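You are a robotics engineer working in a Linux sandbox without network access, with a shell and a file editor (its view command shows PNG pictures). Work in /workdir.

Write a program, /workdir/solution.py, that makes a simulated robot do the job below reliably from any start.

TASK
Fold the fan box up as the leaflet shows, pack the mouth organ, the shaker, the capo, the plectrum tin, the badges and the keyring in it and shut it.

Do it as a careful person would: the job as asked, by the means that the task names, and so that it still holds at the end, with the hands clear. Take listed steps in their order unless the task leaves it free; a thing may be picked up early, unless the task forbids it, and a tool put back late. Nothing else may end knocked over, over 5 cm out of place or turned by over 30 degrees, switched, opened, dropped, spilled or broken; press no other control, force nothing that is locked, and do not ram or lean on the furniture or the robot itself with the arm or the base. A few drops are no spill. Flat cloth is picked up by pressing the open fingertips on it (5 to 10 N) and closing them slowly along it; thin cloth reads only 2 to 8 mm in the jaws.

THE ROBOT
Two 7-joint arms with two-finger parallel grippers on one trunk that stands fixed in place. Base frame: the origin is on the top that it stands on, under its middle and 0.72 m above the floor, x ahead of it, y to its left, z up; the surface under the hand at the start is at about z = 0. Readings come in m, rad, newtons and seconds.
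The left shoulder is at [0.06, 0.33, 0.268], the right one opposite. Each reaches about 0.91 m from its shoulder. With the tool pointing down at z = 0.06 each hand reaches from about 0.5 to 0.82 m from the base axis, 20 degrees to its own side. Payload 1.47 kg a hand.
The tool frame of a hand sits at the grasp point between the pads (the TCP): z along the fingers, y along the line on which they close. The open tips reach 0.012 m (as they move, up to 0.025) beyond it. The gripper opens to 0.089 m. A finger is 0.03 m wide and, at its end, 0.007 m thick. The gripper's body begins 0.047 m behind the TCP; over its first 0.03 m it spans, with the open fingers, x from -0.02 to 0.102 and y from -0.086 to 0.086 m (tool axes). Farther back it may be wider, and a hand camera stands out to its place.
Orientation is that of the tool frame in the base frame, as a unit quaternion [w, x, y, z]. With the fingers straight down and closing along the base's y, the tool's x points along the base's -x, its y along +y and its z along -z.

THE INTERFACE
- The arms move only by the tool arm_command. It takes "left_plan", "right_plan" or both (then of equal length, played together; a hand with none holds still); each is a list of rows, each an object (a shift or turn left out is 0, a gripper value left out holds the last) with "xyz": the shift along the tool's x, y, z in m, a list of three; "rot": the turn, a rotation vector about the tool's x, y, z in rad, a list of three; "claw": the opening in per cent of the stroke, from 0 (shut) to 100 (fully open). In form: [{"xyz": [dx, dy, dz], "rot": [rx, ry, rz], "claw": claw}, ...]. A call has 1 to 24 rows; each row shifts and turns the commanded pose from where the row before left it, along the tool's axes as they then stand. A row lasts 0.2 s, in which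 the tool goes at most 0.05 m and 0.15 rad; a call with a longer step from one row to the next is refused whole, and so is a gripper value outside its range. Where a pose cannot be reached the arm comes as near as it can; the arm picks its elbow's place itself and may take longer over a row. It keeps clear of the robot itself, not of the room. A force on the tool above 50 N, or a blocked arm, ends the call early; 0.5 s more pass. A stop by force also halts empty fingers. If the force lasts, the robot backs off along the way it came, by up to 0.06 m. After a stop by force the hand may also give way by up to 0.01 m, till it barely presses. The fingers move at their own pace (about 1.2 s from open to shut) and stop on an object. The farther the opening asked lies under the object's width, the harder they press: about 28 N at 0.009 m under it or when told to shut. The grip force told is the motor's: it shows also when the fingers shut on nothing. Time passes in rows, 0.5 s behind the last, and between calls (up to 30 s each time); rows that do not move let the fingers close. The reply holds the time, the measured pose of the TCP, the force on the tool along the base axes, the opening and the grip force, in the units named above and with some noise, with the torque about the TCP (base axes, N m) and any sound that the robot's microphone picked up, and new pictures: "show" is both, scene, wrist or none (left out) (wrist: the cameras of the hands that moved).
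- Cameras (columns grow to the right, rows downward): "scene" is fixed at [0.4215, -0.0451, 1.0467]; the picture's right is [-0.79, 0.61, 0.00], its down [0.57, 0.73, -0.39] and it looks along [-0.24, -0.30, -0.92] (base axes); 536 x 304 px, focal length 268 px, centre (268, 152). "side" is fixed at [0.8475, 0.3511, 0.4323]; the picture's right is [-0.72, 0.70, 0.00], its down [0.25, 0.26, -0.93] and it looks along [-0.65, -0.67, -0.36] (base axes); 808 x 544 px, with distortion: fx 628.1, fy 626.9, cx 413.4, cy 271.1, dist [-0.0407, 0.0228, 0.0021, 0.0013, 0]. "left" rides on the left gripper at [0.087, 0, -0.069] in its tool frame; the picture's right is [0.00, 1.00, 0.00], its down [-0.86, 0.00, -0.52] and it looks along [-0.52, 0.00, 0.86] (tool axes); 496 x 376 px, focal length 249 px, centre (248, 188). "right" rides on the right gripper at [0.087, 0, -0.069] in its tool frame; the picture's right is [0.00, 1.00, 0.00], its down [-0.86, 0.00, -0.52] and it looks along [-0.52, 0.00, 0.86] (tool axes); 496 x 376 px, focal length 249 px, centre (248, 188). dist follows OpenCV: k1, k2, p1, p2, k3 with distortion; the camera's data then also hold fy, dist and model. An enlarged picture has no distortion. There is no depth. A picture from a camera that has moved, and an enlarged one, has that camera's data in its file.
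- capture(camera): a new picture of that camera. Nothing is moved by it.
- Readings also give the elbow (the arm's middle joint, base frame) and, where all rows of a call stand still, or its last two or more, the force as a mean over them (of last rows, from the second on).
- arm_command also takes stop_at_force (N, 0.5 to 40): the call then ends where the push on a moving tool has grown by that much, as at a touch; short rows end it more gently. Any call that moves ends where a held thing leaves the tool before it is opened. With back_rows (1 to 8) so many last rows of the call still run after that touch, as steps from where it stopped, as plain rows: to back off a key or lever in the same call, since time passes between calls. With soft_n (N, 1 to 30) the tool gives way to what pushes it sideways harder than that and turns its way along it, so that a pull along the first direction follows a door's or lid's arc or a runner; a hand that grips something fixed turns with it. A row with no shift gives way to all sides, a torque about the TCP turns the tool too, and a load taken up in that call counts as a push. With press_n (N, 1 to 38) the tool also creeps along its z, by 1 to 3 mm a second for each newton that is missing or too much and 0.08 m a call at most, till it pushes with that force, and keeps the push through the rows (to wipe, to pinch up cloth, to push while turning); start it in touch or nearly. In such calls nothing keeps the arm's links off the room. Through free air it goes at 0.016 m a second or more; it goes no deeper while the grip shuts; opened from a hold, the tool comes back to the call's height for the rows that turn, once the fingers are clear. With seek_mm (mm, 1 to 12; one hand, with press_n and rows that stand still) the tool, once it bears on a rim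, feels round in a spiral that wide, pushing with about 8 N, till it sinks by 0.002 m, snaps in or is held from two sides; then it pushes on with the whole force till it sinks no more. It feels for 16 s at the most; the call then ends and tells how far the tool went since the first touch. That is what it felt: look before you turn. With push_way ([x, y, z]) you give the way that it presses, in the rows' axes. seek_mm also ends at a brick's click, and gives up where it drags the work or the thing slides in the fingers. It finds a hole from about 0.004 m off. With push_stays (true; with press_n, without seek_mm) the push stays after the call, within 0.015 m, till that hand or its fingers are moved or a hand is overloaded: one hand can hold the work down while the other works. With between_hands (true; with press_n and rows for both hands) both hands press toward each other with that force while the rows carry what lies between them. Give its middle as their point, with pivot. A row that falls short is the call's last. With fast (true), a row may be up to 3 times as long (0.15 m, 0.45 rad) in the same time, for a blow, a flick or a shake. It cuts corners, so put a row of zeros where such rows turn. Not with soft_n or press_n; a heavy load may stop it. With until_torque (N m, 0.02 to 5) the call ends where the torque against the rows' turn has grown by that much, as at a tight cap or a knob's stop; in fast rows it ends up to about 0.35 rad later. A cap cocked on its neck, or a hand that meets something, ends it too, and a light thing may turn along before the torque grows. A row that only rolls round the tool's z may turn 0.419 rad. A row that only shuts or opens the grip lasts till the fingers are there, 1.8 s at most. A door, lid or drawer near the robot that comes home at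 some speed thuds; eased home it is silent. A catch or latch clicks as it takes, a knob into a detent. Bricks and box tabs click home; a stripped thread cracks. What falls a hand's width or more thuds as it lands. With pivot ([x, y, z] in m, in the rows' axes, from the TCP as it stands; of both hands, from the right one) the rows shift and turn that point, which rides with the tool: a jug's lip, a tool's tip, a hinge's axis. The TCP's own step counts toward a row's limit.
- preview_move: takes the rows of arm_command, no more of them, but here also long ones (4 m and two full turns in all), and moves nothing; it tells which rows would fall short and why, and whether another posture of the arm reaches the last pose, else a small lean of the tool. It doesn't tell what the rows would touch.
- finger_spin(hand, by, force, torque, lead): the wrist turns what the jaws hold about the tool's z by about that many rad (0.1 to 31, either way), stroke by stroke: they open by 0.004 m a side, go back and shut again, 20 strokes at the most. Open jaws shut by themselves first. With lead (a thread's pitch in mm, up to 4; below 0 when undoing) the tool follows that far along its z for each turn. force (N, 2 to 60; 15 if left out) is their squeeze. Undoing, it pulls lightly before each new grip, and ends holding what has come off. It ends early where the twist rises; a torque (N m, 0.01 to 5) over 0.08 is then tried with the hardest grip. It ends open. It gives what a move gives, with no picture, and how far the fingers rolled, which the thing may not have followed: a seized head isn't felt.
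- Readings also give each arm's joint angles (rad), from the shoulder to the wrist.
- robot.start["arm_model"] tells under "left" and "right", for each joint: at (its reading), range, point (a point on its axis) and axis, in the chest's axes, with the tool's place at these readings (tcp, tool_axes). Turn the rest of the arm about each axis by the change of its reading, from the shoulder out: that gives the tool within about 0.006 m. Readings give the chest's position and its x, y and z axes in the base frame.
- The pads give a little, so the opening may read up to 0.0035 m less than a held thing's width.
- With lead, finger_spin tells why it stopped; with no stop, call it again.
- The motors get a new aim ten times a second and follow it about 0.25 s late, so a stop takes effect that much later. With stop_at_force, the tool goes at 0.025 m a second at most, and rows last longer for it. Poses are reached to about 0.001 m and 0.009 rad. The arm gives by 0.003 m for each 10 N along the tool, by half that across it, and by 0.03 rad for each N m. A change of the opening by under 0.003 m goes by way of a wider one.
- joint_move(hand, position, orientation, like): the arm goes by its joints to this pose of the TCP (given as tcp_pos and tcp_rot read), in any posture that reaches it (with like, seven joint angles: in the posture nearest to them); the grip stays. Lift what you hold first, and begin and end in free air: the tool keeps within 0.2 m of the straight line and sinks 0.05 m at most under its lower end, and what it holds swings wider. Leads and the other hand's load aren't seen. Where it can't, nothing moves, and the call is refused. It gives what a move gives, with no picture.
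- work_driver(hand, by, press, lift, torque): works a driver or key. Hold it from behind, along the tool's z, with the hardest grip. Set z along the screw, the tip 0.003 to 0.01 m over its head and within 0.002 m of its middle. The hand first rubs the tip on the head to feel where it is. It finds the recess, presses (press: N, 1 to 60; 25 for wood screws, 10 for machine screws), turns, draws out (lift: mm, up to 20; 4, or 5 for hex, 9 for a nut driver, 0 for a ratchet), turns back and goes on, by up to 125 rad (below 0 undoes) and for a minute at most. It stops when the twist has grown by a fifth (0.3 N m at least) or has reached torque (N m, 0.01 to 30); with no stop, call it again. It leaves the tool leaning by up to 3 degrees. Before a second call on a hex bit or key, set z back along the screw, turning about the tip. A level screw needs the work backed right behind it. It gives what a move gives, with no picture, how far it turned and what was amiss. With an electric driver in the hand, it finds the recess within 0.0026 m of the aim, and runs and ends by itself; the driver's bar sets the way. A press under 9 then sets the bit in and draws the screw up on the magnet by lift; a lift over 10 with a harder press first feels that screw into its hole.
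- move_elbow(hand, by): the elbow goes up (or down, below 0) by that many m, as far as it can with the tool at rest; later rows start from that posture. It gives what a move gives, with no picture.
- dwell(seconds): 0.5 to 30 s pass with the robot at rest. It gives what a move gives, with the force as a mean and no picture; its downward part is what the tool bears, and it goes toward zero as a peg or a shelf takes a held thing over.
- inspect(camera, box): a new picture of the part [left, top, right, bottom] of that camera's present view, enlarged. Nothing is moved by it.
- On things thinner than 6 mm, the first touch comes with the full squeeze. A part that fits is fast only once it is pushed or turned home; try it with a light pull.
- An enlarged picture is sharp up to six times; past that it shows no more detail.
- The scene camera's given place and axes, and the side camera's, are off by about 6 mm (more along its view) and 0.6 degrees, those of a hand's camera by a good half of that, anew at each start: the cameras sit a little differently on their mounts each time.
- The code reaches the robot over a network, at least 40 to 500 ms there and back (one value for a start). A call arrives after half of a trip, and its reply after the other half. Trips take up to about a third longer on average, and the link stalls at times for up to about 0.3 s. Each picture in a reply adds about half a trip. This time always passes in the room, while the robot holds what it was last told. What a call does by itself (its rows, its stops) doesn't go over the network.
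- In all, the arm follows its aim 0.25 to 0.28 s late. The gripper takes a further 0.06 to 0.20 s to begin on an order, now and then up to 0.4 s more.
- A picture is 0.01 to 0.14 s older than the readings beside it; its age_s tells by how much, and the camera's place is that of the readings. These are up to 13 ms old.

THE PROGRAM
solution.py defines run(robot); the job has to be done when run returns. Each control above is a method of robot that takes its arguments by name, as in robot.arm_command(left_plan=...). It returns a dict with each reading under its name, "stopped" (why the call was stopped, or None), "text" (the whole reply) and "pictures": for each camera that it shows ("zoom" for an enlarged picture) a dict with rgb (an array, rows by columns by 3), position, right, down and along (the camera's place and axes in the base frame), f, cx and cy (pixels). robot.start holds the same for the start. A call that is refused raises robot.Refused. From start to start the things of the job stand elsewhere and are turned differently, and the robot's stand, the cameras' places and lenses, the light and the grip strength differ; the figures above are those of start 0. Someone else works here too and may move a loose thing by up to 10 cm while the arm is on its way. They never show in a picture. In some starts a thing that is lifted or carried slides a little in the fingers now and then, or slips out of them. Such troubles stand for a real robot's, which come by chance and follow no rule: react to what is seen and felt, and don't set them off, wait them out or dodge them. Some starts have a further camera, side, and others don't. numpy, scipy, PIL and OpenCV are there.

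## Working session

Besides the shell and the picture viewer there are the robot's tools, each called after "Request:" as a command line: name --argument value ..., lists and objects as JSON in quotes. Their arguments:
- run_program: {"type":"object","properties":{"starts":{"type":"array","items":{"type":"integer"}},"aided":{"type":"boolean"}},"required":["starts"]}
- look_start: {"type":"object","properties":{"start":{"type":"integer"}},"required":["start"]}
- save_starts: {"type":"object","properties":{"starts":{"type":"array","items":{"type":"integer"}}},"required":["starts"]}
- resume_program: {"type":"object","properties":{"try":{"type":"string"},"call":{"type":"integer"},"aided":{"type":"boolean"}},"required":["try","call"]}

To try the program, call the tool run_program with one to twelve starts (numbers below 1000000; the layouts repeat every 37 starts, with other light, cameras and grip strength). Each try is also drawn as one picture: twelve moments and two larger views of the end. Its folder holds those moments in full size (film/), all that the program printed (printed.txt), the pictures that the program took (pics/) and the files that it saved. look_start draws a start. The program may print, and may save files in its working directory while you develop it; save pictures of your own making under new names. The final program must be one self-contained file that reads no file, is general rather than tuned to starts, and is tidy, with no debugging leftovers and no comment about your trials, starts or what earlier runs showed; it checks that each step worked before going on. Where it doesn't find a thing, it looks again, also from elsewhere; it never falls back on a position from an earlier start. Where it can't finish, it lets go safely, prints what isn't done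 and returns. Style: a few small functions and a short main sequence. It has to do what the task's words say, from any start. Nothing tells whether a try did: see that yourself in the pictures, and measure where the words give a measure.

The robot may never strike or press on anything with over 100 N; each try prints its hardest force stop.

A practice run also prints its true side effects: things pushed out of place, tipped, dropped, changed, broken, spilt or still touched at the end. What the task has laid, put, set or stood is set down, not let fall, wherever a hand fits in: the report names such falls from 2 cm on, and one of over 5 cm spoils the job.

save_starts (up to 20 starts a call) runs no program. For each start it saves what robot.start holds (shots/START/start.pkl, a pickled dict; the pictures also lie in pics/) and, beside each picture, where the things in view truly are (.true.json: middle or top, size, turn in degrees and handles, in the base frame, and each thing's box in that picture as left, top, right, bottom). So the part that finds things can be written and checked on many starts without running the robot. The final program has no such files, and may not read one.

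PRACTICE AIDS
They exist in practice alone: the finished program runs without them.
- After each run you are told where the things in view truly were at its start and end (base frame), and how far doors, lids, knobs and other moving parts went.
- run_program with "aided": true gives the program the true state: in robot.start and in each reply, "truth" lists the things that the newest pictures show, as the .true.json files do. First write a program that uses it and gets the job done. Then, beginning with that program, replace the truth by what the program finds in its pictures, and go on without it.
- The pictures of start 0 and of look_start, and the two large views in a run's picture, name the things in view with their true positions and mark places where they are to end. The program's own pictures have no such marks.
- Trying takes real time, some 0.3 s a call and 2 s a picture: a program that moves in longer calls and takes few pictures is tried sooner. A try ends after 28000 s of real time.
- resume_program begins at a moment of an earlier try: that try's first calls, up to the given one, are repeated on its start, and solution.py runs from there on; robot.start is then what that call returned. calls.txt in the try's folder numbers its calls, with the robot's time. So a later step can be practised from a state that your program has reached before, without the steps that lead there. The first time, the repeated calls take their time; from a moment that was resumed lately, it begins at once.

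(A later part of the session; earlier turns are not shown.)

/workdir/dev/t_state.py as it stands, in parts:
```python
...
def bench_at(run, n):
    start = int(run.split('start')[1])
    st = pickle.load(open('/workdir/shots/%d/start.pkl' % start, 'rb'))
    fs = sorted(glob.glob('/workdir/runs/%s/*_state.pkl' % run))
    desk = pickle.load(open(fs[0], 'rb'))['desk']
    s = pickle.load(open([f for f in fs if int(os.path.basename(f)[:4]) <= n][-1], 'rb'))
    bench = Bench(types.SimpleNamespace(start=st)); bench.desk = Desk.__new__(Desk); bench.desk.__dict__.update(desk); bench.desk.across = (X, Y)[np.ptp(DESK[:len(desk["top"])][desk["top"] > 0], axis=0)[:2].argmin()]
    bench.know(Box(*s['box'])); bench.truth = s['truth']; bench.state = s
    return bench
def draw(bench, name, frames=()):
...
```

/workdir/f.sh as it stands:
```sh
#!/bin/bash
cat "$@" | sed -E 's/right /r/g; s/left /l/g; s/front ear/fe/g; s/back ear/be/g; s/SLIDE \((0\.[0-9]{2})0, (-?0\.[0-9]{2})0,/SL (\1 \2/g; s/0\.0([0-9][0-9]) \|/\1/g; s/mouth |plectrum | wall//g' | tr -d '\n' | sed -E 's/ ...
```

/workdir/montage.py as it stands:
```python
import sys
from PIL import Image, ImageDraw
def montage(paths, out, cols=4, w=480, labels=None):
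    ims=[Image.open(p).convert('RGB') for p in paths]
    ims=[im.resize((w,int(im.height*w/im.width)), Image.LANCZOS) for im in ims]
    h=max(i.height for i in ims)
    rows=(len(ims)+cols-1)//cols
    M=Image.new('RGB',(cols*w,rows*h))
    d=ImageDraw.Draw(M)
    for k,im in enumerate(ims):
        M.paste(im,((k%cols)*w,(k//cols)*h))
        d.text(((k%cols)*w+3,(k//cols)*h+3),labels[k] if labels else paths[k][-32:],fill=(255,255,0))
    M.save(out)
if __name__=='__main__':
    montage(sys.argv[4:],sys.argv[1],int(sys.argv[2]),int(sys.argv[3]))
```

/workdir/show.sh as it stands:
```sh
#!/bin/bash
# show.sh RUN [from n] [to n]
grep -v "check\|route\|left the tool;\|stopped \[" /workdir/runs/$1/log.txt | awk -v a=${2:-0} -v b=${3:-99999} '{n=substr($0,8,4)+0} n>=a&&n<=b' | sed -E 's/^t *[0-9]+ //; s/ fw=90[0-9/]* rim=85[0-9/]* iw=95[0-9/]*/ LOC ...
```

```bash
cd /workdir; ps aux --sort=-%cpu | head -5 | cut -c1-150; free -m; df -h /workdir /tmp | tail -2; ls runs | tail -14; ./f.sh /tmp/s23.txt /tmp/seq23.txt; echo; ./show.sh 072_start29 | grep -v "station \['back wall'\]" | head -60 | cut -c1-220
```

```text
USER       PID %CPU %MEM    VSZ   RSS TTY      STAT START   TIME COMMAND
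root         1  0.8  0.3  65808 13476 ?        S<Ll 12:22   0:23 /process_api --firecracker-init --addr 0.0.0.0:2024 --max-ws-buffer-size 32768 --bloc
root       405  0.5  0.0      0     0 ?        I    12:22   0:15 [kdamond.0]
root      3015  0.1  0.0      0     0 ?        I    13:08   0:00 [kworker/1:1-virtio_vsock]
               total        used        free      shared  buff/cache   available
Mem:            3984         404        2872          13         951        3580
Swap:              0           0           0
/dev/vda        252G  6.4G   75G   8% /
/dev/vda        252G  6.4G   75G   8% /
071_start7
071_start9
072_start20
072_start22
072_start27
072_start28
072_start29
072_start30
072_start31
072_start32
072_start33
072_start34
072_start35
072_start36

start 23 (0.377, 0.251, 94) | (-0.006) SL (0.26 0.12 94) 9s | lside 15 rside 13 rfe 13 lfe 12 (-0.007) SL (0.28 0.12 104) 6s | lbe 16 (-0.065) SL (0.26 0.16 -16) 5s | rbe 17 front 14 inner 16 rside 66 (0.006) SL (0.40 0.12 -16) 1s | lside 59 (-0.059) SL (0.26 0.08 104) 17s | tabs 09 lbe 19 (0.001) SL (0.22 0.08 -46) 6s | rbe 19 (-0.017) SL (0.38 0.08 64) 42s | rwing 12 (0.003) SL (0.38 0.12 64) 200s | lwing 07 (-0.041) SL (0.46 0.20 124) 57s | flap 05 (-0.090) SLIDE 0 22s | FAIL back | organ 37 shaker 15 capo 38 tin 35 badges 39 keyring 35 (-0.005) SL (0.40 0.16 134) 16s | lid 0.003 slides 11 time 537
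start 23 (0.377, 0.251, 94) | (-0.006) SL (0.26 0.12 94) 9s | lside 15 rside 13 rfe 13 lfe 12 (-0.007) SL (0.28 0.12 104) 6s | lbe 16 (-0.065) SL (0.26 0.16 -16) 5s | rbe 17 front 14 inner 16 rside 66 (0.006) SL (0.40 0.12 -16) 1s | lside 59 (-0.059) SL (0.26 0.08 104) 17s | tabs 09 lbe 19 (0.001) SL (0.22 0.08 -46) 6s | rbe 19 (-0.017) SL (0.38 0.08 64) 42s | rwing 12 (0.003) SL (0.38 0.12 64) 200s | lwing 07 (-0.041) SL (0.46 0.20 124) 57s | flap 05 (-0.090) SLIDE 0 22s | FAIL back | organ 37 shaker 15 capo 38 tin 35 badges 39 keyring 0.035
n 27 box (0.271, 0.250, 145.4) 
n 27 STAGE ['r side', 'l side']
n 27 plan r 6 47 room 0.015
n 39 TROUBLE the box has been moved
n 44 stopped joint_move stopped (r hand): the force on the tool passed its limit at 50 N (the readings are from after the stop); the commanded pose is now the measured on
n 44 TROUBLE the r hand was stopped (stopped (r hand): the force on the tool passed its limit at 50 N (the readings are from after the stop); the commanded pose is now th
n 63 TROUBLE the box is not to be seen
n 78 TROUBLE the box is not to be seen
n 93 TROUBLE the box is not to be seen
n108 TROUBLE the box is not to be seen
n123 TROUBLE the box is not to be seen
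n138 TROUBLE the box is not to be seen
n153 TROUBLE the box is not to be seen
n168 TROUBLE the box is not to be seen
n183 TROUBLE the box is not to be seen
n198 TROUBLE the box is not to be seen
n213 TROUBLE the box is not to be seen
n228 TROUBLE the box is not to be seen
n243 TROUBLE the box is not to be seen
n258 TROUBLE the box is not to be seen
n258 TROUBLE the box is not to be seen
n258 END
```

View /workdir/runs/072_start29/film.png

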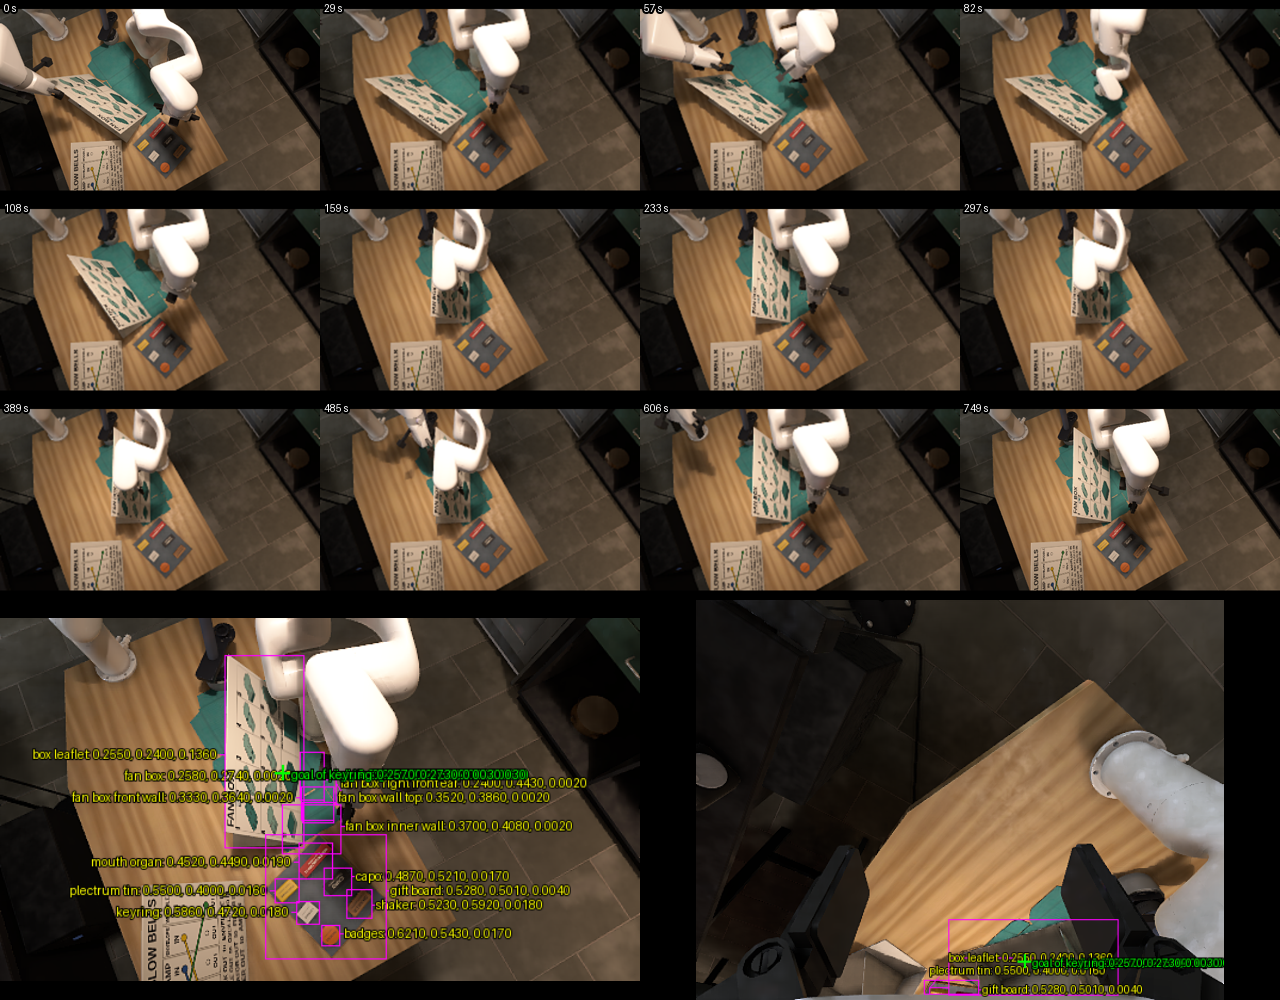

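```bash
cd /workdir && for s in 22 20 27 28 30 31 36; do echo "== $s: $(ls runs/072_start$s | wc -l) files; $(ls -la --time-style=full-iso runs/072_start$s | tail -3 | awk '{print $7,$9}' | tr '\n' ' ')"; tail -2 runs/072_start$s/log.txt 2>/dev/null| cut -c1-150; done; head -50 runs/072_start29/moves.txt | cut -c1-170 | tail -26; cat > /tmp/t6.py <<'E'
exec(open('/workdir/dev/t_state.py').read())
import shutil
if not os.path.exists('/workdir/shots/29'): os.makedirs('/workdir/shots/29'); shutil.copy('/workdir/shots/22/start.pkl','/workdir/shots/29/start.pkl')
b=bench_at('072_start29',30); draw(b,'/tmp/d.png'); print(len(b.desk.sheet_balls), b.desk.across)
E
python3 /tmp/t6.py
```

```text
== 22: 42 files; 13:08:30.324384662 pics 12:52:34.253619258 printed.txt 12:52:33.912688269 solution.py 
t 911 n477   station ['back wall'] 0.018 (0.3200, 0.0000, 185.4) real 959
t 911 n477   station ['left wing', 'right wing', 'flap'] 0.023 (0.3200, 0.0000, 185.4) real 959
== 20: 46 files; 13:08:27.773399584 pics 12:50:23.138410074 printed.txt 12:50:22.811067963 solution.py 
t1003 n541     check 5 0.92
t1008 n544     check 10 0.82
== 27: 44 files; 13:08:25.960197342 pics 12:52:14.969781408 printed.txt 12:52:14.643022957 solution.py 
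t 906 n544     check 5 0.92
t 911 n547     check 10 0.84
== 28: 40 files; 13:07:49.173671725 pics 12:50:26.404802159 printed.txt 12:50:26.074766689 solution.py 
t 913 n513   station ['back wall'] -0.001 (0.4200, 0.2000, 104.1) real 1096
t 913 n513   station ['flap'] 0.015 (0.4000, 0.1200, 34.1) real 1098
== 30: 42 files; 13:08:23.792284483 pics 12:50:28.600245185 printed.txt 12:50:28.282192567 solution.py 
t 986 n561     check 10 0.88
t 992 n564     edge 0.0 [-7.59 21.38  7.12]
== 31: 44 files; 13:08:33.798870275 pics 12:50:26.132245095 printed.txt 12:50:25.789000786 solution.py 
t1004 n558     route right 2
t1004 n558     route right 2
== 36: 44 files; 13:08:32.887776339 pics 12:51:26.499751417 printed.txt 12:51:26.116269500 solution.py 
t 957 n543   plan left 11 74 room 0.033
t 961 n545     check 5 0.85
n36 t82 arm_c ['l3'] l p[0.2432 0.286  0.031 ] F[-4.34  2.02 28.6 ] o0.0001 | r p[ 0.3301 -0.48    0.3603] F[-0.15  0.23  0.05] o0.0888
n37 t86 joint r l p[0.2432 0.286  0.031 ] F[-4.6  2.6 27.7] o0.0001 | r p[0.393  0.1668 0.1499] F[ 0.7 -0.2 -0.3] o0.0888
n38 t89 arm_c ['r1'] l p[0.2432 0.286  0.031 ] F[-4.5   2.34 28.61] o0.0001 | r p[0.3921 0.1671 0.1502] F[ 0.85 -0.27  0.12] o0.0496
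n40 t90 arm_c ['l4'] l p[0.2815 0.3445 0.1474] F[-0.7 -0.9 -0.2] o0.0001 | r p[0.3922 0.1671 0.15  ] F[ 1.2 -0.7 -0.5] o0.0496
n41 t92 joint l l p[0.3304 0.4805 0.36  ] F[ 0.2 -0.1  0.6] o0.0001 | r p[0.3921 0.1672 0.15  ] F[ 0.8 -0.3 -0.2] o0.0496
n42 t94 joint r l p[0.3304 0.4805 0.36  ] F[-0.3 -0.7  0.4] o0.0001 | r p[ 0.3291 -0.4802  0.3594] F[ 0.2 -0.3  0.2] o0.0496
n43 t101 joint l l p[0.2838 0.2766 0.2511] F[ 1.2 -0.7 -0.9] o0.0001 | r p[ 0.3295 -0.4799  0.3594] F[0.3 0.7 0. ] o0.0496
n44 t104 joint r l p[0.2837 0.2765 0.2509] F[ 0.1 -0.6 -0.1] o0.0001 | r p[0.3354 0.0154 0.2761] F[ 0.5 -1.2  0.6] o0.0496
n45 t106 joint l l p[0.3304 0.481  0.3605] F[0.5 0.  0.4] o0.0001 | r p[0.3356 0.0156 0.2765] F[ 0.1  0.5 -0.7] o0.0501
n46 t108 joint r l p[0.331  0.4798 0.36  ] F[-0.5  0.2  0.3] o0.0001 | r p[ 0.3298 -0.4804  0.3597] F[ 0.4 -0.5  0.3] o0.0501
n47 t110 joint l l p[0.2833 0.276  0.2508] F[0.2 0.3 0.2] o0.0001 | r p[ 0.3299 -0.48    0.3594] F[-0.2  0.7 -0.3] o0.0497
n48 t114 joint r l p[0.284  0.2763 0.2509] F[ 1.1 -0.2  0.5] o0.0001 | r p[0.1889 0.1201 0.2518] F[ 0.   0.  -0.4] o0.0497
n51 t125 joint l l p[0.3275 0.3777 0.403 ] F[-0.1  0.2  0.3] o0.0001 | r p[0.1889 0.1201 0.2517] F[-1.  -0.1 -1.1] o0.0497
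n52 t127 arm_c ['l1'] l p[0.3275 0.3776 0.4031] F[ 0.25 -0.16 -0.06] o0.0886 | r p[0.1889 0.1201 0.2517] F[-0.17 -0.24 -0.03] o0.0497
n54 t131 joint r l p[0.3275 0.3775 0.4031] F[ 0.5  0.8 -0.3] o0.0886 | r p[ 0.3307 -0.4808  0.3602] F[0.6 0.9 0.4] o0.0494
n55 t136 joint l l p[0.2451 0.0496 0.4037] F[-0.5 -0.4 -1.1] o0.0886 | r p[ 0.3303 -0.48    0.3605] F[-0.4  0.2  0.2] o0.0499
n57 t139 joint l l p[0.33   0.4801 0.3599] F[-0.1  0.   0.3] o0.0886 | r p[ 0.3303 -0.48    0.3605] F[ 0.4  0.3 -0.4] o0.0499
n58 t140 joint r l p[0.3302 0.4799 0.3596] F[-0.1 -0.2 -0.7] o0.0886 | r p[ 0.3279 -0.282   0.4039] F[-0.4 -0.3 -0.2] o0.0499
n59 t142 arm_c ['r1'] l p[0.3303 0.4798 0.3596] F[0.07 0.2  0.11] o0.0886 | r p[ 0.3279 -0.2822  0.4038] F[ 0.04 -0.13  0.05] o0.0888
n61 t144 joint r l p[0.3302 0.4798 0.3596] F[ 0.7  0.2 -0.7] o0.0886 | r p[ 0.2451 -0.05    0.4035] F[-0.2 -0.4 -0.1] o0.0888
n63 t147 joint r l p[0.3303 0.4797 0.3597] F[-0.7 -0.2  0.6] o0.0886 | r p[ 0.33   -0.4803  0.3605] F[-0.4 -1.4 -0.6] o0.0888
n64 t159 joint l l p[0.2837 0.276  0.251 ] F[ 0.  -0.1 -0.6] o0.0886 | r p[ 0.3304 -0.4799  0.3606] F[ 1.  -0.2 -0.7] o0.0888
n65 t162 joint r l p[0.284  0.2763 0.2512] F[ 0.3 -0.2 -0.7] o0.0886 | r p[0.1885 0.1208 0.2512] F[ 1.7 -1.   0.9] o0.0888
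n68 t174 joint l l p[0.3277 0.3773 0.4032] F[ 0.8  0.3 -0.7] o0.0886 | r p[0.189  0.1207 0.2511] F[ 0.2 -1.2  0.5] o0.0888
n70 t178 joint r l p[0.3276 0.3773 0.4031] F[0.2 0.6 0.1] o0.0886 | r p[ 0.3301 -0.4802  0.3604] F[ 0.2  0.  -0.1] o0.0888
n71 t183 joint l l p[0.2455 0.0502 0.4031] F[-0.2  0.1 -0.4] o0.0886 | r p[ 0.3305 -0.4799  0.3602] F[-0.2  0.9  0. ] o0.0888
91 [1. 0. 0.]
```

View /tmp/d.png

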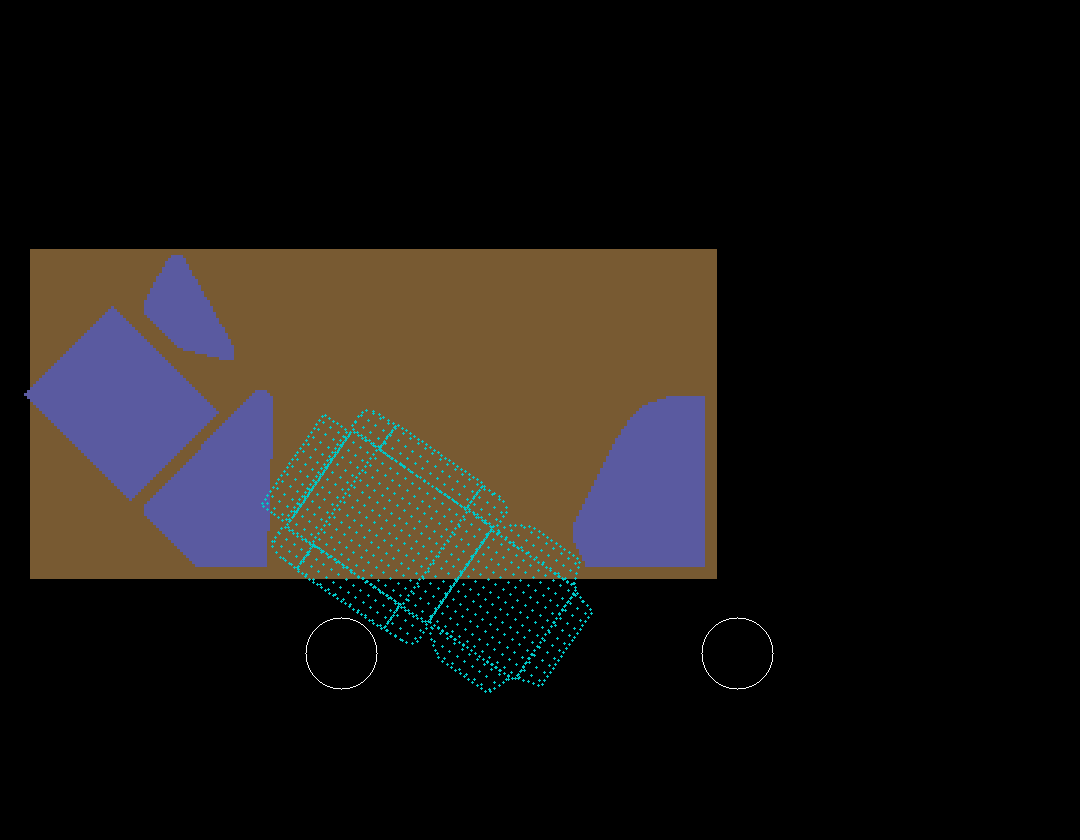

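```bash
cd /workdir && dmesg 2>/dev/null | grep -i -E "oom|killed|out of memory" | tail -5 | cut -c1-200; for s in 22 20 27 28 30 31 32 33 34 35 36; do echo "== $s $(grep -m1 ' box (' runs/072_start$s/log.txt | cut -c1-60) last: $(grep STAGE runs/072_start$s/log.txt | tail -1 | cut -c1-70) slides $(grep -c -i 'slide' runs/072_start$s/log.txt) $(ls -lt --time-style=full-iso runs/072_start$s/log.txt | awk '{print substr($7,1,8)}')"; grep -E "TROUBLE|stopped" runs/072_start$s/log.txt | grep -v "stop_at\|push on" | cut -c1-170 | head -4; done; cat dev/trace.py
```

```text
== 22 t  60 n 28   box (0.2024, 0.0743, 175.5)    last: t 911 n477 STAGE ['right wing', 'left wing'] real 957 slides 0 13:08:33
t 762 n393       stopped ['left_plan'] stopped in row 4 (left hand): the held thing left the tool; the commanded pose is now the measured one
t 766 n396       stopped ['left_plan'] stopped in row 4 (left hand): the held thing left the tool; the commanded pose is now the measured one
t 770 n399       stopped ['left_plan'] stopped in row 3 (left hand): the held thing left the tool; the commanded pose is now the measured one
t 773 n401       stopped ['left_plan'] stopped in row 1 (left hand): the held thing left the tool; the commanded pose is now the measured one
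== 20 t  58 n 28   box (0.1072, 0.1727, 182.0)    last: t 891 n487 STAGE ['right back ear', 'left back ear'] real 983 slides 0 13:08:27
t 850 n460       stopped ['left_plan'] stopped in row 4 (left hand): the held thing left the tool; the commanded pose is now the measured one
t 856 n464       stopped ['left_plan'] stopped in row 3 (left hand): the held thing left the tool; the commanded pose is now the measured one
== 27 t  60 n 28   box (0.2052, 0.1470, 9.5)    last: t 902 n542 STAGE ['flap'] real 964 slides 0 13:08:25
t 619 n363       stopped ['right_plan'] stopped in row 3 (right hand): the held thing left the tool; the commanded pose is now the measured one
== 28 t  60 n 27   box (0.2435, 0.1647, 33.6)    last: t 913 n513 STAGE ['flap'] real 1043 slides 0 13:08:45
t 601 n334       stopped ['right_plan'] stopped in row 4 (right hand): the held thing left the tool; the commanded pose is now the measured one
t 609 n340       stopped ['right_plan'] stopped in row 2 (right hand): the held thing left the tool; the commanded pose is now the measured one
== 30 t  60 n 27   box (0.3331, 0.1346, 343.1)    last: t 954 n542 STAGE ['flap'] real 1050 slides 0 13:08:28
t 635 n349       stopped ['right_plan'] stopped in row 4 (right hand): the held thing left the tool; the commanded pose is now the measured one
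t 639 n352       stopped ['right_plan'] stopped in row 4 (right hand): the held thing left the tool; the commanded pose is now the measured one
t 644 n356       stopped ['right_plan'] stopped in row 3 (right hand): the held thing left the tool; the commanded pose is now the measured one
t 647 n358       stopped ['right_plan'] stopped in row 1 (right hand): the held thing left the tool; the commanded pose is now the measured one
== 31 t  61 n 27   box (0.2531, 0.2587, 353.4)    last: t1004 n558 STAGE ['flap'] real 1088 slides 0 13:08:35
t 685 n370       stopped ['right_plan'] stopped in row 4 (right hand): the held thing left the tool; the commanded pose is now the measured one
t 692 n375       stopped ['right_plan'] stopped in row 3 (right hand): the held thing left the tool; the commanded pose is now the measured one
== 32 t  70 n 28   box (0.3209, 0.3287, 2.3)    last: t 966 n520 STAGE ['flap'] real 1011 slides 0 13:08:33
t  92 n 40       stopped ['left_plan'] stopped in row 15 (left hand): the force on the tool passed its limit at 50 N (the readings are from after the stop); the commanded
t  92 n 40 TROUBLE the left hand was stopped (stopped in row 15 (left hand): the force on the tool passed its limit at 50 N (the readings are from after the stop); the co
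t 669 n350       stopped ['right_plan'] stopped in row 3 (right hand): the held thing left the tool; the commanded pose is now the measured one
t 673 n353       stopped ['right_plan'] stopped in row 3 (right hand): the held thing left the tool; the commanded pose is now the measured one
== 33 t  58 n 27   box (0.1723, -0.1543, 15.6) agree 0.92   last: t 953 n568 STAGE ['flap'] real 1021 slides 0 13:08:35
t 358 n205 TROUBLE the box has been moved
== 34 t  63 n 27   box (0.2427, -0.1459, 172.9) agree 0.96   last: t 880 n466 STAGE ['right wing', 'left wing'] real 934 slides 0 13:08:18
t 455 n235       stopped ['right_plan'] stopped in row 3 (right hand): the force on the tool changed by as much as was asked; the commanded pose now lies on the row's lin
t 455 n235 TROUBLE the right hand was stopped (stopped in row 3 (right hand): the force on the tool changed by as much as was asked; the commanded pose now lies on the ro
t 482 n248       stopped ['right_plan'] stopped in row 3 (right hand): the force on the tool changed by as much as was asked; the commanded pose now lies on the row's lin
t 482 n248 TROUBLE the right hand was stopped (stopped in row 3 (right hand): the force on the tool changed by as much as was asked; the commanded pose now lies on the ro
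== 35 t  63 n 30   box (0.3239, 0.0290, 344.5) agree 0.86   last: t 784 n425 STAGE ['right wing', 'left wing'] real 838 slides 0 13:08:14
t 663 n357       stopped ['right_plan'] stopped in row 3 (right hand): the held thing left the tool; the commanded pose is now the measured one
== 36 t  60 n 28   box (0.3585, 0.1804, -1.3)    last: t 931 n528 STAGE ['flap'] real 1003 slides 0 13:08:32
t 631 n355       stopped ['right_plan'] stopped in row 3 (right hand): the held thing left the tool; the commanded pose is now the measured one


# ================================================================ development overlay
import time as _time, pickle as _pickle, traceback as _tb
from PIL import Image
np.set_printoptions(suppress=True, precision=4, linewidth=200)
_F, _B, TRUTH, _T0 = [], [], {}, _time.time()
SHORT = {n: ''.join(w[0] for w in n.split()) for n in NAMES}; SHORT.update({'lid': 'lid', 'flap': 'flap', 'rim': 'rim'})
TRUE_NAME = {'rim': 'wall top', 'flap': 'lid flap', 'left wing': 'left lid wing', 'right wing': 'right lid wing'}
def log(*a, loud=False):
    if not _F: _F.append(open('log.txt', 'w'))
    s = 't%4.0f n%3d ' % (_B[0].arms.reading['time'] if _B else 0, _N[0]) + ' '.join(str(x) for x in a)
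    _F[0].write(s + '\n'); _F[0].flush()
    if loud: print(s[:150])
_N = [0]
def _wrap(owner, name, after=None, before=None):
    table = globals() if owner is None else None
    f = table[name] if table else getattr(owner, name)
    def g(*a, **k):
        if before: before(*a, **k)
        r = f(*a, **k)
        if after: after(r, *a, **k)
        return r
    table.__setitem__(name, g) if table else setattr(owner, name, g)
Frame.__repr__ = lambda f: '(%.4f, %.4f, %.1f)' % (f.c[0], f.c[1], f.yaw)
def _trouble(self, *a): Exception.__init__(self, *a); log('TROUBLE', *a)
Trouble.__init__ = _trouble
_wrap(Bench, '__init__', after=lambda r, b, robot: _B.append(b))
def _called(r, arms, control, **k):
    _N[0] += 1
    for t in r.get('truth') or []: TRUTH[t['name']] = dict(t, n=_N[0])
    for l in r['text'].split('\n'):
        if 'heard' in l or 'short' in l: log('     ', l[:200])
    if r.get('stopped'): log('      stopped', [x for x in k if 'plan' in x] or control, r['stopped'][:160])
    if control in ('arm_command', 'joint_move'):
        _C.append('n%d t%.0f %s %s ' % (_N[0], r['time'], control[:5], [x[0] + str(len(v)) for x, v in k.items() if 'plan' in x] or k['hand'][0]) + ' | '.join(
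            '%s p%s F%s o%.4f' % (h[0], np.array(r[h + '_tcp_pos']), arms.force(h), r[h + '_opening']) for h in HANDS) + '\n')
        open('moves.txt', 'a').write(_C[-1])
_C = []
_wrap(Arms, 'call', after=_called)
_V, _D = [], []
def _pic(view, bench, hand): _V.append((_N[0], hand, view))
_wrap(Bench, 'picture', after=_pic)
def _overlay(view, box):
    im = view.picture['rgb'].copy(); m, k, px, n, off, c = seen_edges(view, box, 3)
    for p, o, cc in zip(px.round().astype(int), off, c): im[p[1], p[0]] = (255, 255, 0) if cc > 0.2 else (255, 0, 0)
    return im
def _known(r, bench, box):
    t = TRUTH.get('fan box'); fresh = lambda t: t and t['n'] > _N[0] - 3
    s = ' '.join('%s=%.0f' % (SHORT[n], box[n]) + ('/%.0f' % tt['now'] if fresh(tt) else '') for n in NAMES[1:]
                 for tt in [TRUTH.get('fan box ' + TRUE_NAME.get(n, n))] if abs(box[n]) > 3 or fresh(tt) and abs(tt['now']) > 3)
    views = [v for n, h, v in _V[-2:] if n > _N[0] - 2]
    log('  box', box, 'agree %.2f' % agreement(views, box) if views else '', '' if not fresh(t) else 'err %s %.1f' % (((box.c - t['centre'])[:2] * 1000).round(1), (box.yaw - t['yaw'] + 180) % 360 - 180), s)
    if views: Image.fromarray(np.hstack([_overlay(v, box) for v in views])).save('%04d_look.jpg' % _N[0], quality=92)
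    _pickle.dump(dict(box=(*box.c[:2], box.yaw, box.angles), lenses={h: tuple(l) for h, l in bench.lenses.items()}, desk=None if _D else _D.append(1) or bench.desk.__dict__, squared=bench.pressed, heard=bench.arms.heard,
                      places={i.name: (*p.c[:2], p.yaw) for i, p in bench.places.items()}, truth=TRUTH,
                      views=[(h, v.picture, v.clear.astype(np.float16)) for n, h, v in _V[-2:]]), open('%04d_state.pkl' % _N[0], 'wb'))
    del _V[:-2]
_wrap(Bench, 'know', after=_known)
def _planned(r, bench, job, *a):
    pass
def _reach(bench, job, *a):
    w, h = bench.plan(job, bench.box); log('  plan', w.hand, w.index, h and h.index, 'room %.3f' % w.room)
_wrap(None, 'hold_and_reach', before=_reach)
_wrap(None, 'work_through', before=lambda b, stage, later: log('STAGE', [s.name for s in stage], 'real %.0f' % (_time.time() - _T0)))
_wrap(Bench, 'station', after=lambda r, b, steps, *a: log('  station', [s.name for s in steps], '%.3f' % r[0], r[1] and r[1][-1], 'real %.0f' % (_time.time() - _T0)))
_wrap(None, 'push_edge', after=lambda r, b, hand, *a: log('    edge', r and round(r, 4), b.arms.force(hand)))
_wrap(None, 'find_item', after=lambda r, v, d, item, *a: log('    item', item.name, '%.2f' % r[0], r[1], TRUTH.get(item.name, {}).get('centre', ''), TRUTH.get(item.name, {}).get('yaw', '')))
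_wrap(None, 'take_up', before=lambda b, item, plan: log('  take', item.name, plan.hand, plan.index, 'room %.3f' % plan.room))
_wrap(Bench, 'check', after=lambda r, b, hand, reach: log('    check %d %.2f' % (reach, agreement([_V[-1][2]], b.box, reach))))
_wrap(Arms, 'route', after=lambda r, arms, hand, q: len(r) != 1 and log('    route', hand, len(r)))
_wrap(None, 'set_down', before=lambda arms, hand, pose: log('    over %.2f' % agreement([_V[-1][2]], _B[0].box, 8)), after=lambda r, arms, hand, pose: log('    set down', r, '%.4f' % (arms.pose(hand).p[2] - pose.p[2])))
_run = run
def run(robot):
    try: _run(robot)
    except Exception: log(_tb.format_exc()); print(_tb.format_exc()[-600:])
    log('END real %.0f' % (_time.time() - _T0), loud=True)
```

Request:
save_starts --starts '[29]'

```text
shots/29: start.pkl, pics/000_scene.true.json, pics/000_right.true.json, pics/000_left.true.json, pics/000_side.true.json
```

```bash
cd /workdir && sed -i "s#st = pickle.load(open('/workdir/shots/%d/start.pkl' % start, 'rb'))#st = pickle.load(open('/workdir/shots/%d/start.pkl' % (start if os.path.exists('/workdir/shots/%d' % start) else start % 37 if os.path.exists('/workdir/shots/%d' % (start % 37)) else 1), 'rb'))#" dev/t_state.py && cat > /tmp/t6.py <<'E'
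exec(open('/workdir/dev/t_state.py').read())
for n in (27,28,30,31,32,33,34,35,36):
    b=bench_at('072_start%d'%n,33); draw(b,'/tmp/map%d.png'%n)
E
python3 /tmp/t6.py; python3 montage.py /tmp/m.png 3 400 /tmp/map{27,28,30,31,32,33,34,35,36}.png; ls runs/072_start29/pics | head -30 | tr '\n' ' '; cat dev/see.py | sed -n 1,75p
```

```text
000_left.json 000_left.png 000_right.json 000_right.png 000_scene.json 000_scene.png 000_side.json 000_side.png 009_left.json 009_left.png 012_left.json 012_left.png 016_right.json 016_right.png 018_right.json 018_right.png 024_left.json 024_left.png 025_right.json 025_right.png 030_left.json 030_left.png 031_right.json 031_right.png 033_left.json 033_left.png 040_left.json 040_left.png 044_left.json 044_left.png 

# ---------------------------------------------------------------- seeing the box

CELL = 0.005
DESK = grid(np.arange(-0.25, 1.15, CELL), np.arange(-0.9, 0.9, CELL))
Lens = namedtuple('Lens', 'mount cast')


class View:
    """A hand camera's picture. Colours are logarithms, so that their differences hold in shadow."""

    def __init__(self, picture, lens, balls):
        self.picture, self.lens = picture, lens
        self.f, self.centre = picture['f'], np.array([picture['cx'], picture['cy']]) - 0.5
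        self.colour = np.log(picture['rgb'].astype(np.float32) + 4)
        self.teal = np.clip(self.colour[..., 1] - self.colour[..., 0], -0.15, 0.45) / 0.6
        height, width = self.teal.shape
        rays = self.rays(grid(np.arange(0, height, 4), np.arange(0, width, 4))[..., 1::-1])
        offsets = balls[:, :3] - self.camera()[0]
        tangent = np.sum(offsets ** 2, 1) - balls[:, 3] ** 2
        hidden = (rays @ offsets[tangent > 0].T > np.sqrt(tangent[tangent > 0])).any(-1)
        hidden[-5:] = True
        self.clear = cv2.resize((~hidden).astype(np.float32), (width, height))

    def camera(self):
        """Its place and axes, corrected by the shift and the turn found for its mount."""
        axes = np.array([self.picture[name] for name in ('right', 'down', 'along')])
        return self.picture['position'] + self.lens.mount[:3] @ axes, Rotation.from_rotvec(self.lens.mount[3:]).as_matrix() @ axes

    def project(self, points):
        eye, axes = self.camera()
        local = (points - eye) @ axes.T
        return self.centre + self.f * local[..., :2] / np.maximum(local[..., 2:], 1e-3)

    def rays(self, pixels):
        rays = np.concatenate([(pixels - self.centre) / self.f, np.ones_like(pixels[..., :1])], -1) @ self.camera()[1]
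        return rays / np.linalg.norm(rays, axis=-1, keepdims=True)

    def sees(self, pixels):
        return sample(self.clear, pixels) > 0.99


def sample(image, pixels):
    """The image at rows of pixels; zero outside it."""
    return cv2.remap(image, np.clip(pixels, -9, 9999).astype(np.float32), None, cv2.INTER_LINEAR)


def seen_edges(view, box, reach):
    """The edge marks at which the view ought to show teal ending, and where within reach pixels it does.
    Gives the marks, their panels, their pixels and normals in the picture, the offsets and the contrasts."""
    eye, _ = view.camera()
    facing = np.sign(np.sum((eye - box.shifts) * box.turns[:, :, 2], 1))
    marks = EDGES + np.outer(facing[EDGE_PANEL], Z) * CARD / 2
    pixels, along, out = (view.project(box.placed(marks + d, EDGE_PANEL)) for d in (0, 0.001 * np.cross(Z, NORMALS), 0.001 * NORMALS))
    normals = (along - pixels)[:, ::-1] * (1, -1)
    normals *= (np.sign(np.sum(normals * (out - pixels), 1)) / (np.linalg.norm(normals, axis=1) + 1e-9))[:, None]
    inside, outside = box.face_hit(eye, view.rays(np.vstack([pixels - 1.5 * normals, pixels + (1 + 3 * ON_CREASE[:, None]) * normals]))).reshape(2, -1)
    steps = np.arange(-reach - 1, reach + 1.1, 0.5)
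    lines = pixels[:, None] + steps[:, None] * normals[:, None]
    use = (inside == EDGE_PANEL) & (outside < 0) & view.sees(lines).all(1)
    profile = sample(view.teal, lines)[use]
    drop = profile[:, :-4] - profile[:, 4:]
    best = (drop * (1 - 0.3 * abs(steps[2:-2]) / reach)).argmax(1)
    near = (abs(np.arange(drop.shape[1]) - best[:, None]) <= 2) * drop.clip(0) ** 2 + 1e-9
    return marks[use], EDGE_PANEL[use], pixels[use], normals[use], near @ steps[2:-2] / near.sum(1), drop.max(1)


def support(views, box):
    """How well the pictures bear out the edges and the faces of this box."""
    score = 0.0
    for view in views:
        *_, offsets, contrasts = seen_edges(view, box, 3)
        score += np.sum(np.clip(contrasts / 0.4, 0, 1) * (1 - (offsets / 4) ** 2) - 0.4)
        pixels = grid(np.arange(5, view.teal.shape[1], 10), np.arange(5, view.teal.shape[0], 10)).reshape(1, -1, 3)[..., :2]
```

View /tmp/m.png

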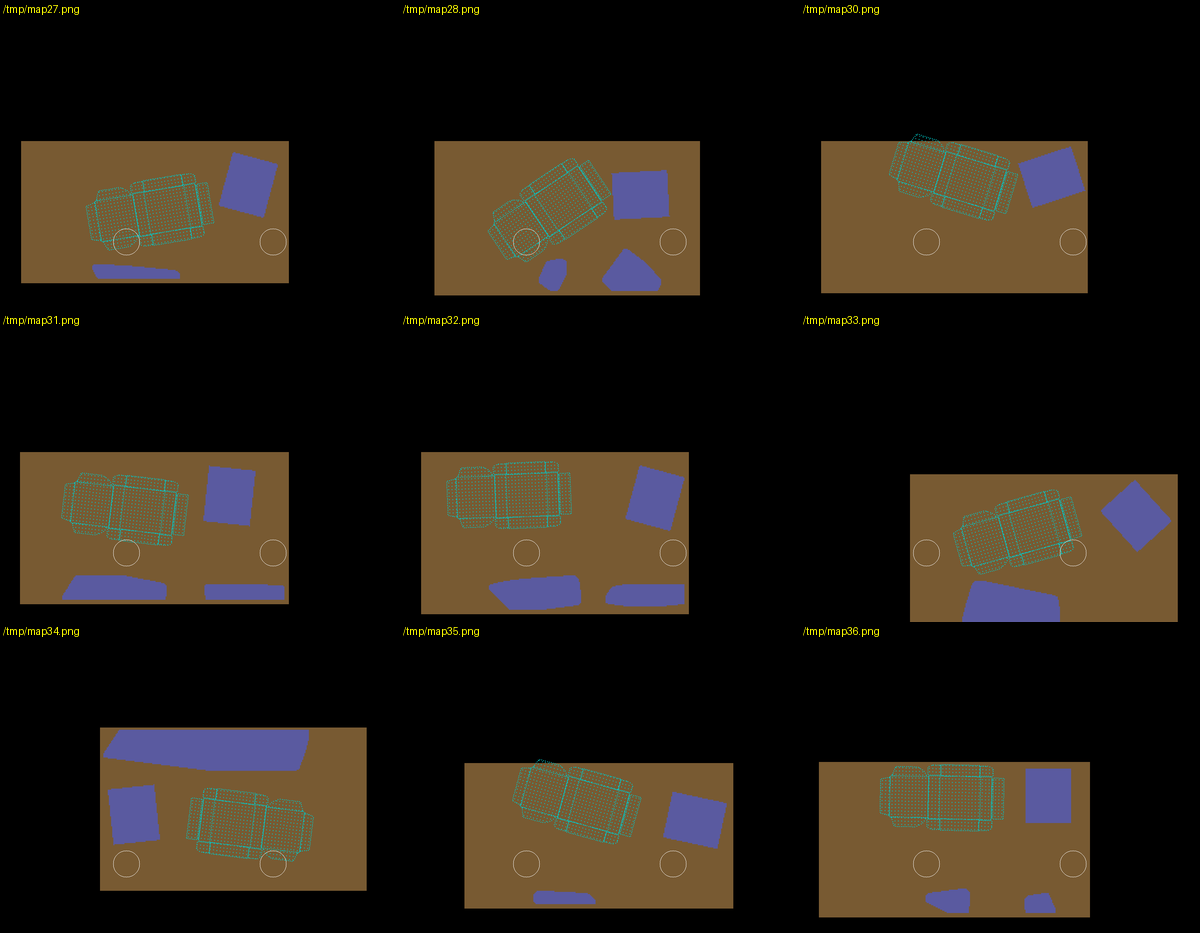

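```bash
cd /workdir && P=runs/072_start29/pics; python3 montage.py /tmp/m.png 4 400 $P/000_scene.png $P/000_side.png $P/0{09_left,12_left,16_right,18_right,24_left,25_right,30_left,31_right,33_left,40_left}.png; sed -n '/ n 2[89] /,/ n 4[1-9] /p' runs/072_start32/log.txt | cut -c1-150 | head -14; grep -E "^n(3[0-9]|4[01]) " runs/072_start32/moves.txt | cut -c1-100; echo; awk '$0 ~ /n2(2[0-9]|3[0-9]|4[0-9]|5[0-9]|6[0-9]) /' runs/072_start34/log.txt | cut -c1-130 | head -30;  grep -E "^n(23[2-6]|24[6-8]) " runs/072_start34/moves.txt | cut -c1-170
```

```text
t  70 n 28   box (0.3209, 0.3287, 2.3)   
t  70 n 28 STAGE ['right side', 'left side'] real 64
t  70 n 28   station ['right side', 'left side', 'right front ear'] 0.026 (0.3200, 0.1200, 2.3) real 64
t  74 n 31     check 5 0.93
t  80 n 34     check 10 0.92
t  92 n 40       stopped ['left_plan'] stopped in row 15 (left hand): the force on the tool passed its limit at 50 N (the readings are from after the 
t  92 n 40 TROUBLE the left hand was stopped (stopped in row 15 (left hand): the force on the tool passed its limit at 50 N (the readings are from aft
t 100 n 46   box (0.3241, 0.1950, 1.1) agree 0.96  
n30 t74 arm_c ['l1'] l p[0.3493 0.3888 0.1499] F[-0.12 -0.06 -0.08] o0.0000 | r p[ 0.33   -0.4802  0
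n32 t76 arm_c ['l2'] l p[0.3414 0.3875 0.1085] F[-0.8 -0.2 -0.2] o0.0000 | r p[ 0.33   -0.4802  0.36
n33 t80 arm_c ['l3'] l p[0.3271 0.3868 0.0409] F[-0.5 -0.7  0. ] o0.0000 | r p[ 0.33   -0.4802  0.36
n35 t82 arm_c ['l4'] l p[0.3253 0.3875 0.0362] F[ 0.21 -0.18 -0.14] o0.0000 | r p[ 0.33   -0.4802  0
n36 t84 arm_c ['l7'] l p[0.3234 0.3897 0.0275] F[ 0.41 -0.68  3.09] o0.0000 | r p[ 0.33   -0.4803  0
n37 t85 arm_c ['l3'] l p[0.3234 0.3897 0.0273] F[ 0.56 -0.78  5.09] o0.0000 | r p[ 0.33   -0.4803  0
n38 t86 arm_c ['l3'] l p[0.3234 0.3896 0.027 ] F[-2.32  2.34 10.83] o0.0000 | r p[ 0.33   -0.4803  0
n39 t88 arm_c ['l3'] l p[0.3234 0.3897 0.027 ] F[-1.2  -0.56 10.94] o0.0000 | r p[ 0.33   -0.4803  0
n40 t92 arm_c ['l15'] l p[0.3243 0.2125 0.0274] F[-0.2 -1.2  3.9] o0.0000 | r p[ 0.33   -0.4803  0.3
n41 t93 arm_c ['l4'] l p[0.3479 0.2116 0.1516] F[ 0.6  0.2 -0.5] o0.0000 | r p[ 0.33   -0.4802  0.36

t 431 n222     check 10 0.89
t 443 n230   box (0.3193, -0.0403, 162.7) agree 0.94  rs=92 rfe=83 rbe=-42 ls=83 lfe=79 lbe=78
t 443 n230   plan left 0 50 room 0.016
t 443 n230     route right 2
t 443 n230     route right 2
t 450 n233     check 5 0.92
t 455 n235       stopped ['right_plan'] stopped in row 3 (right hand): the force on the tool changed by as much as was asked; the 
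t 455 n235 TROUBLE the right hand was stopped (stopped in row 3 (right hand): the force on the tool changed by as much as was aske
t 469 n242   box (0.3235, -0.0412, 161.9) agree 0.86  rs=92 rfe=83 rbe=-42 ls=86 lfe=84 lbe=79
t 469 n242   plan left 3 50 room 0.012
t 469 n242     route right 2
t 469 n242     route right 2
t 478 n246     check 5 0.67
t 482 n248       stopped ['right_plan'] stopped in row 3 (right hand): the force on the tool changed by as much as was asked; the 
t 482 n248 TROUBLE the right hand was stopped (stopped in row 3 (right hand): the force on the tool changed by as much as was aske
t 496 n255   box (0.3237, -0.0411, 161.9) agree 0.92  rs=93 rfe=82 rbe=-43 ls=91 lfe=79 lbe=79
t 496 n255   plan left 0 3 room 0.011
t 506 n259     check 5 0.94
t 512 n262     check 10 0.83
t 519 n266     route left 2
n232 t450 joint r l p[0.3061 0.0063 0.2543] F[-0.2 -0.8  1.2] o0.0497 | r p[0.4403 0.0054 0.1501] F[-0.1  0.   0. ] o0.0000
n234 t452 arm_c ['r2'] l p[0.3061 0.0062 0.2543] F[-0.5 -0.8 -0.2] o0.0497 | r p[0.4233 0.0208 0.1105] F[-0.9  0.5  0.2] o0.0000
n235 t455 arm_c ['r3'] l p[0.3061 0.0063 0.2543] F[ 0.2  0.  -0.6] o0.0497 | r p[0.4028 0.0404 0.0637] F[-0.9 -0.7  1.5] o0.0000
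n236 t457 joint l l p[0.3298 0.48   0.3603] F[ 0.2 -0.8 -0.5] o0.0497 | r p[0.4041 0.0401 0.0639] F[0.4 0.3 1.7] o0.0000
n247 t479 arm_c ['r2'] l p[0.306  0.0058 0.2542] F[-0.7 -0.8 -1.2] o0.0497 | r p[0.4275 0.0185 0.1106] F[0.2 1.  0.5] o0.0000
n248 t482 arm_c ['r3'] l p[0.306  0.0058 0.2542] F[ 0.3  0.3 -1.4] o0.0497 | r p[0.4106 0.0378 0.067 ] F[-1.6  0.   1.5] o0.0000
```

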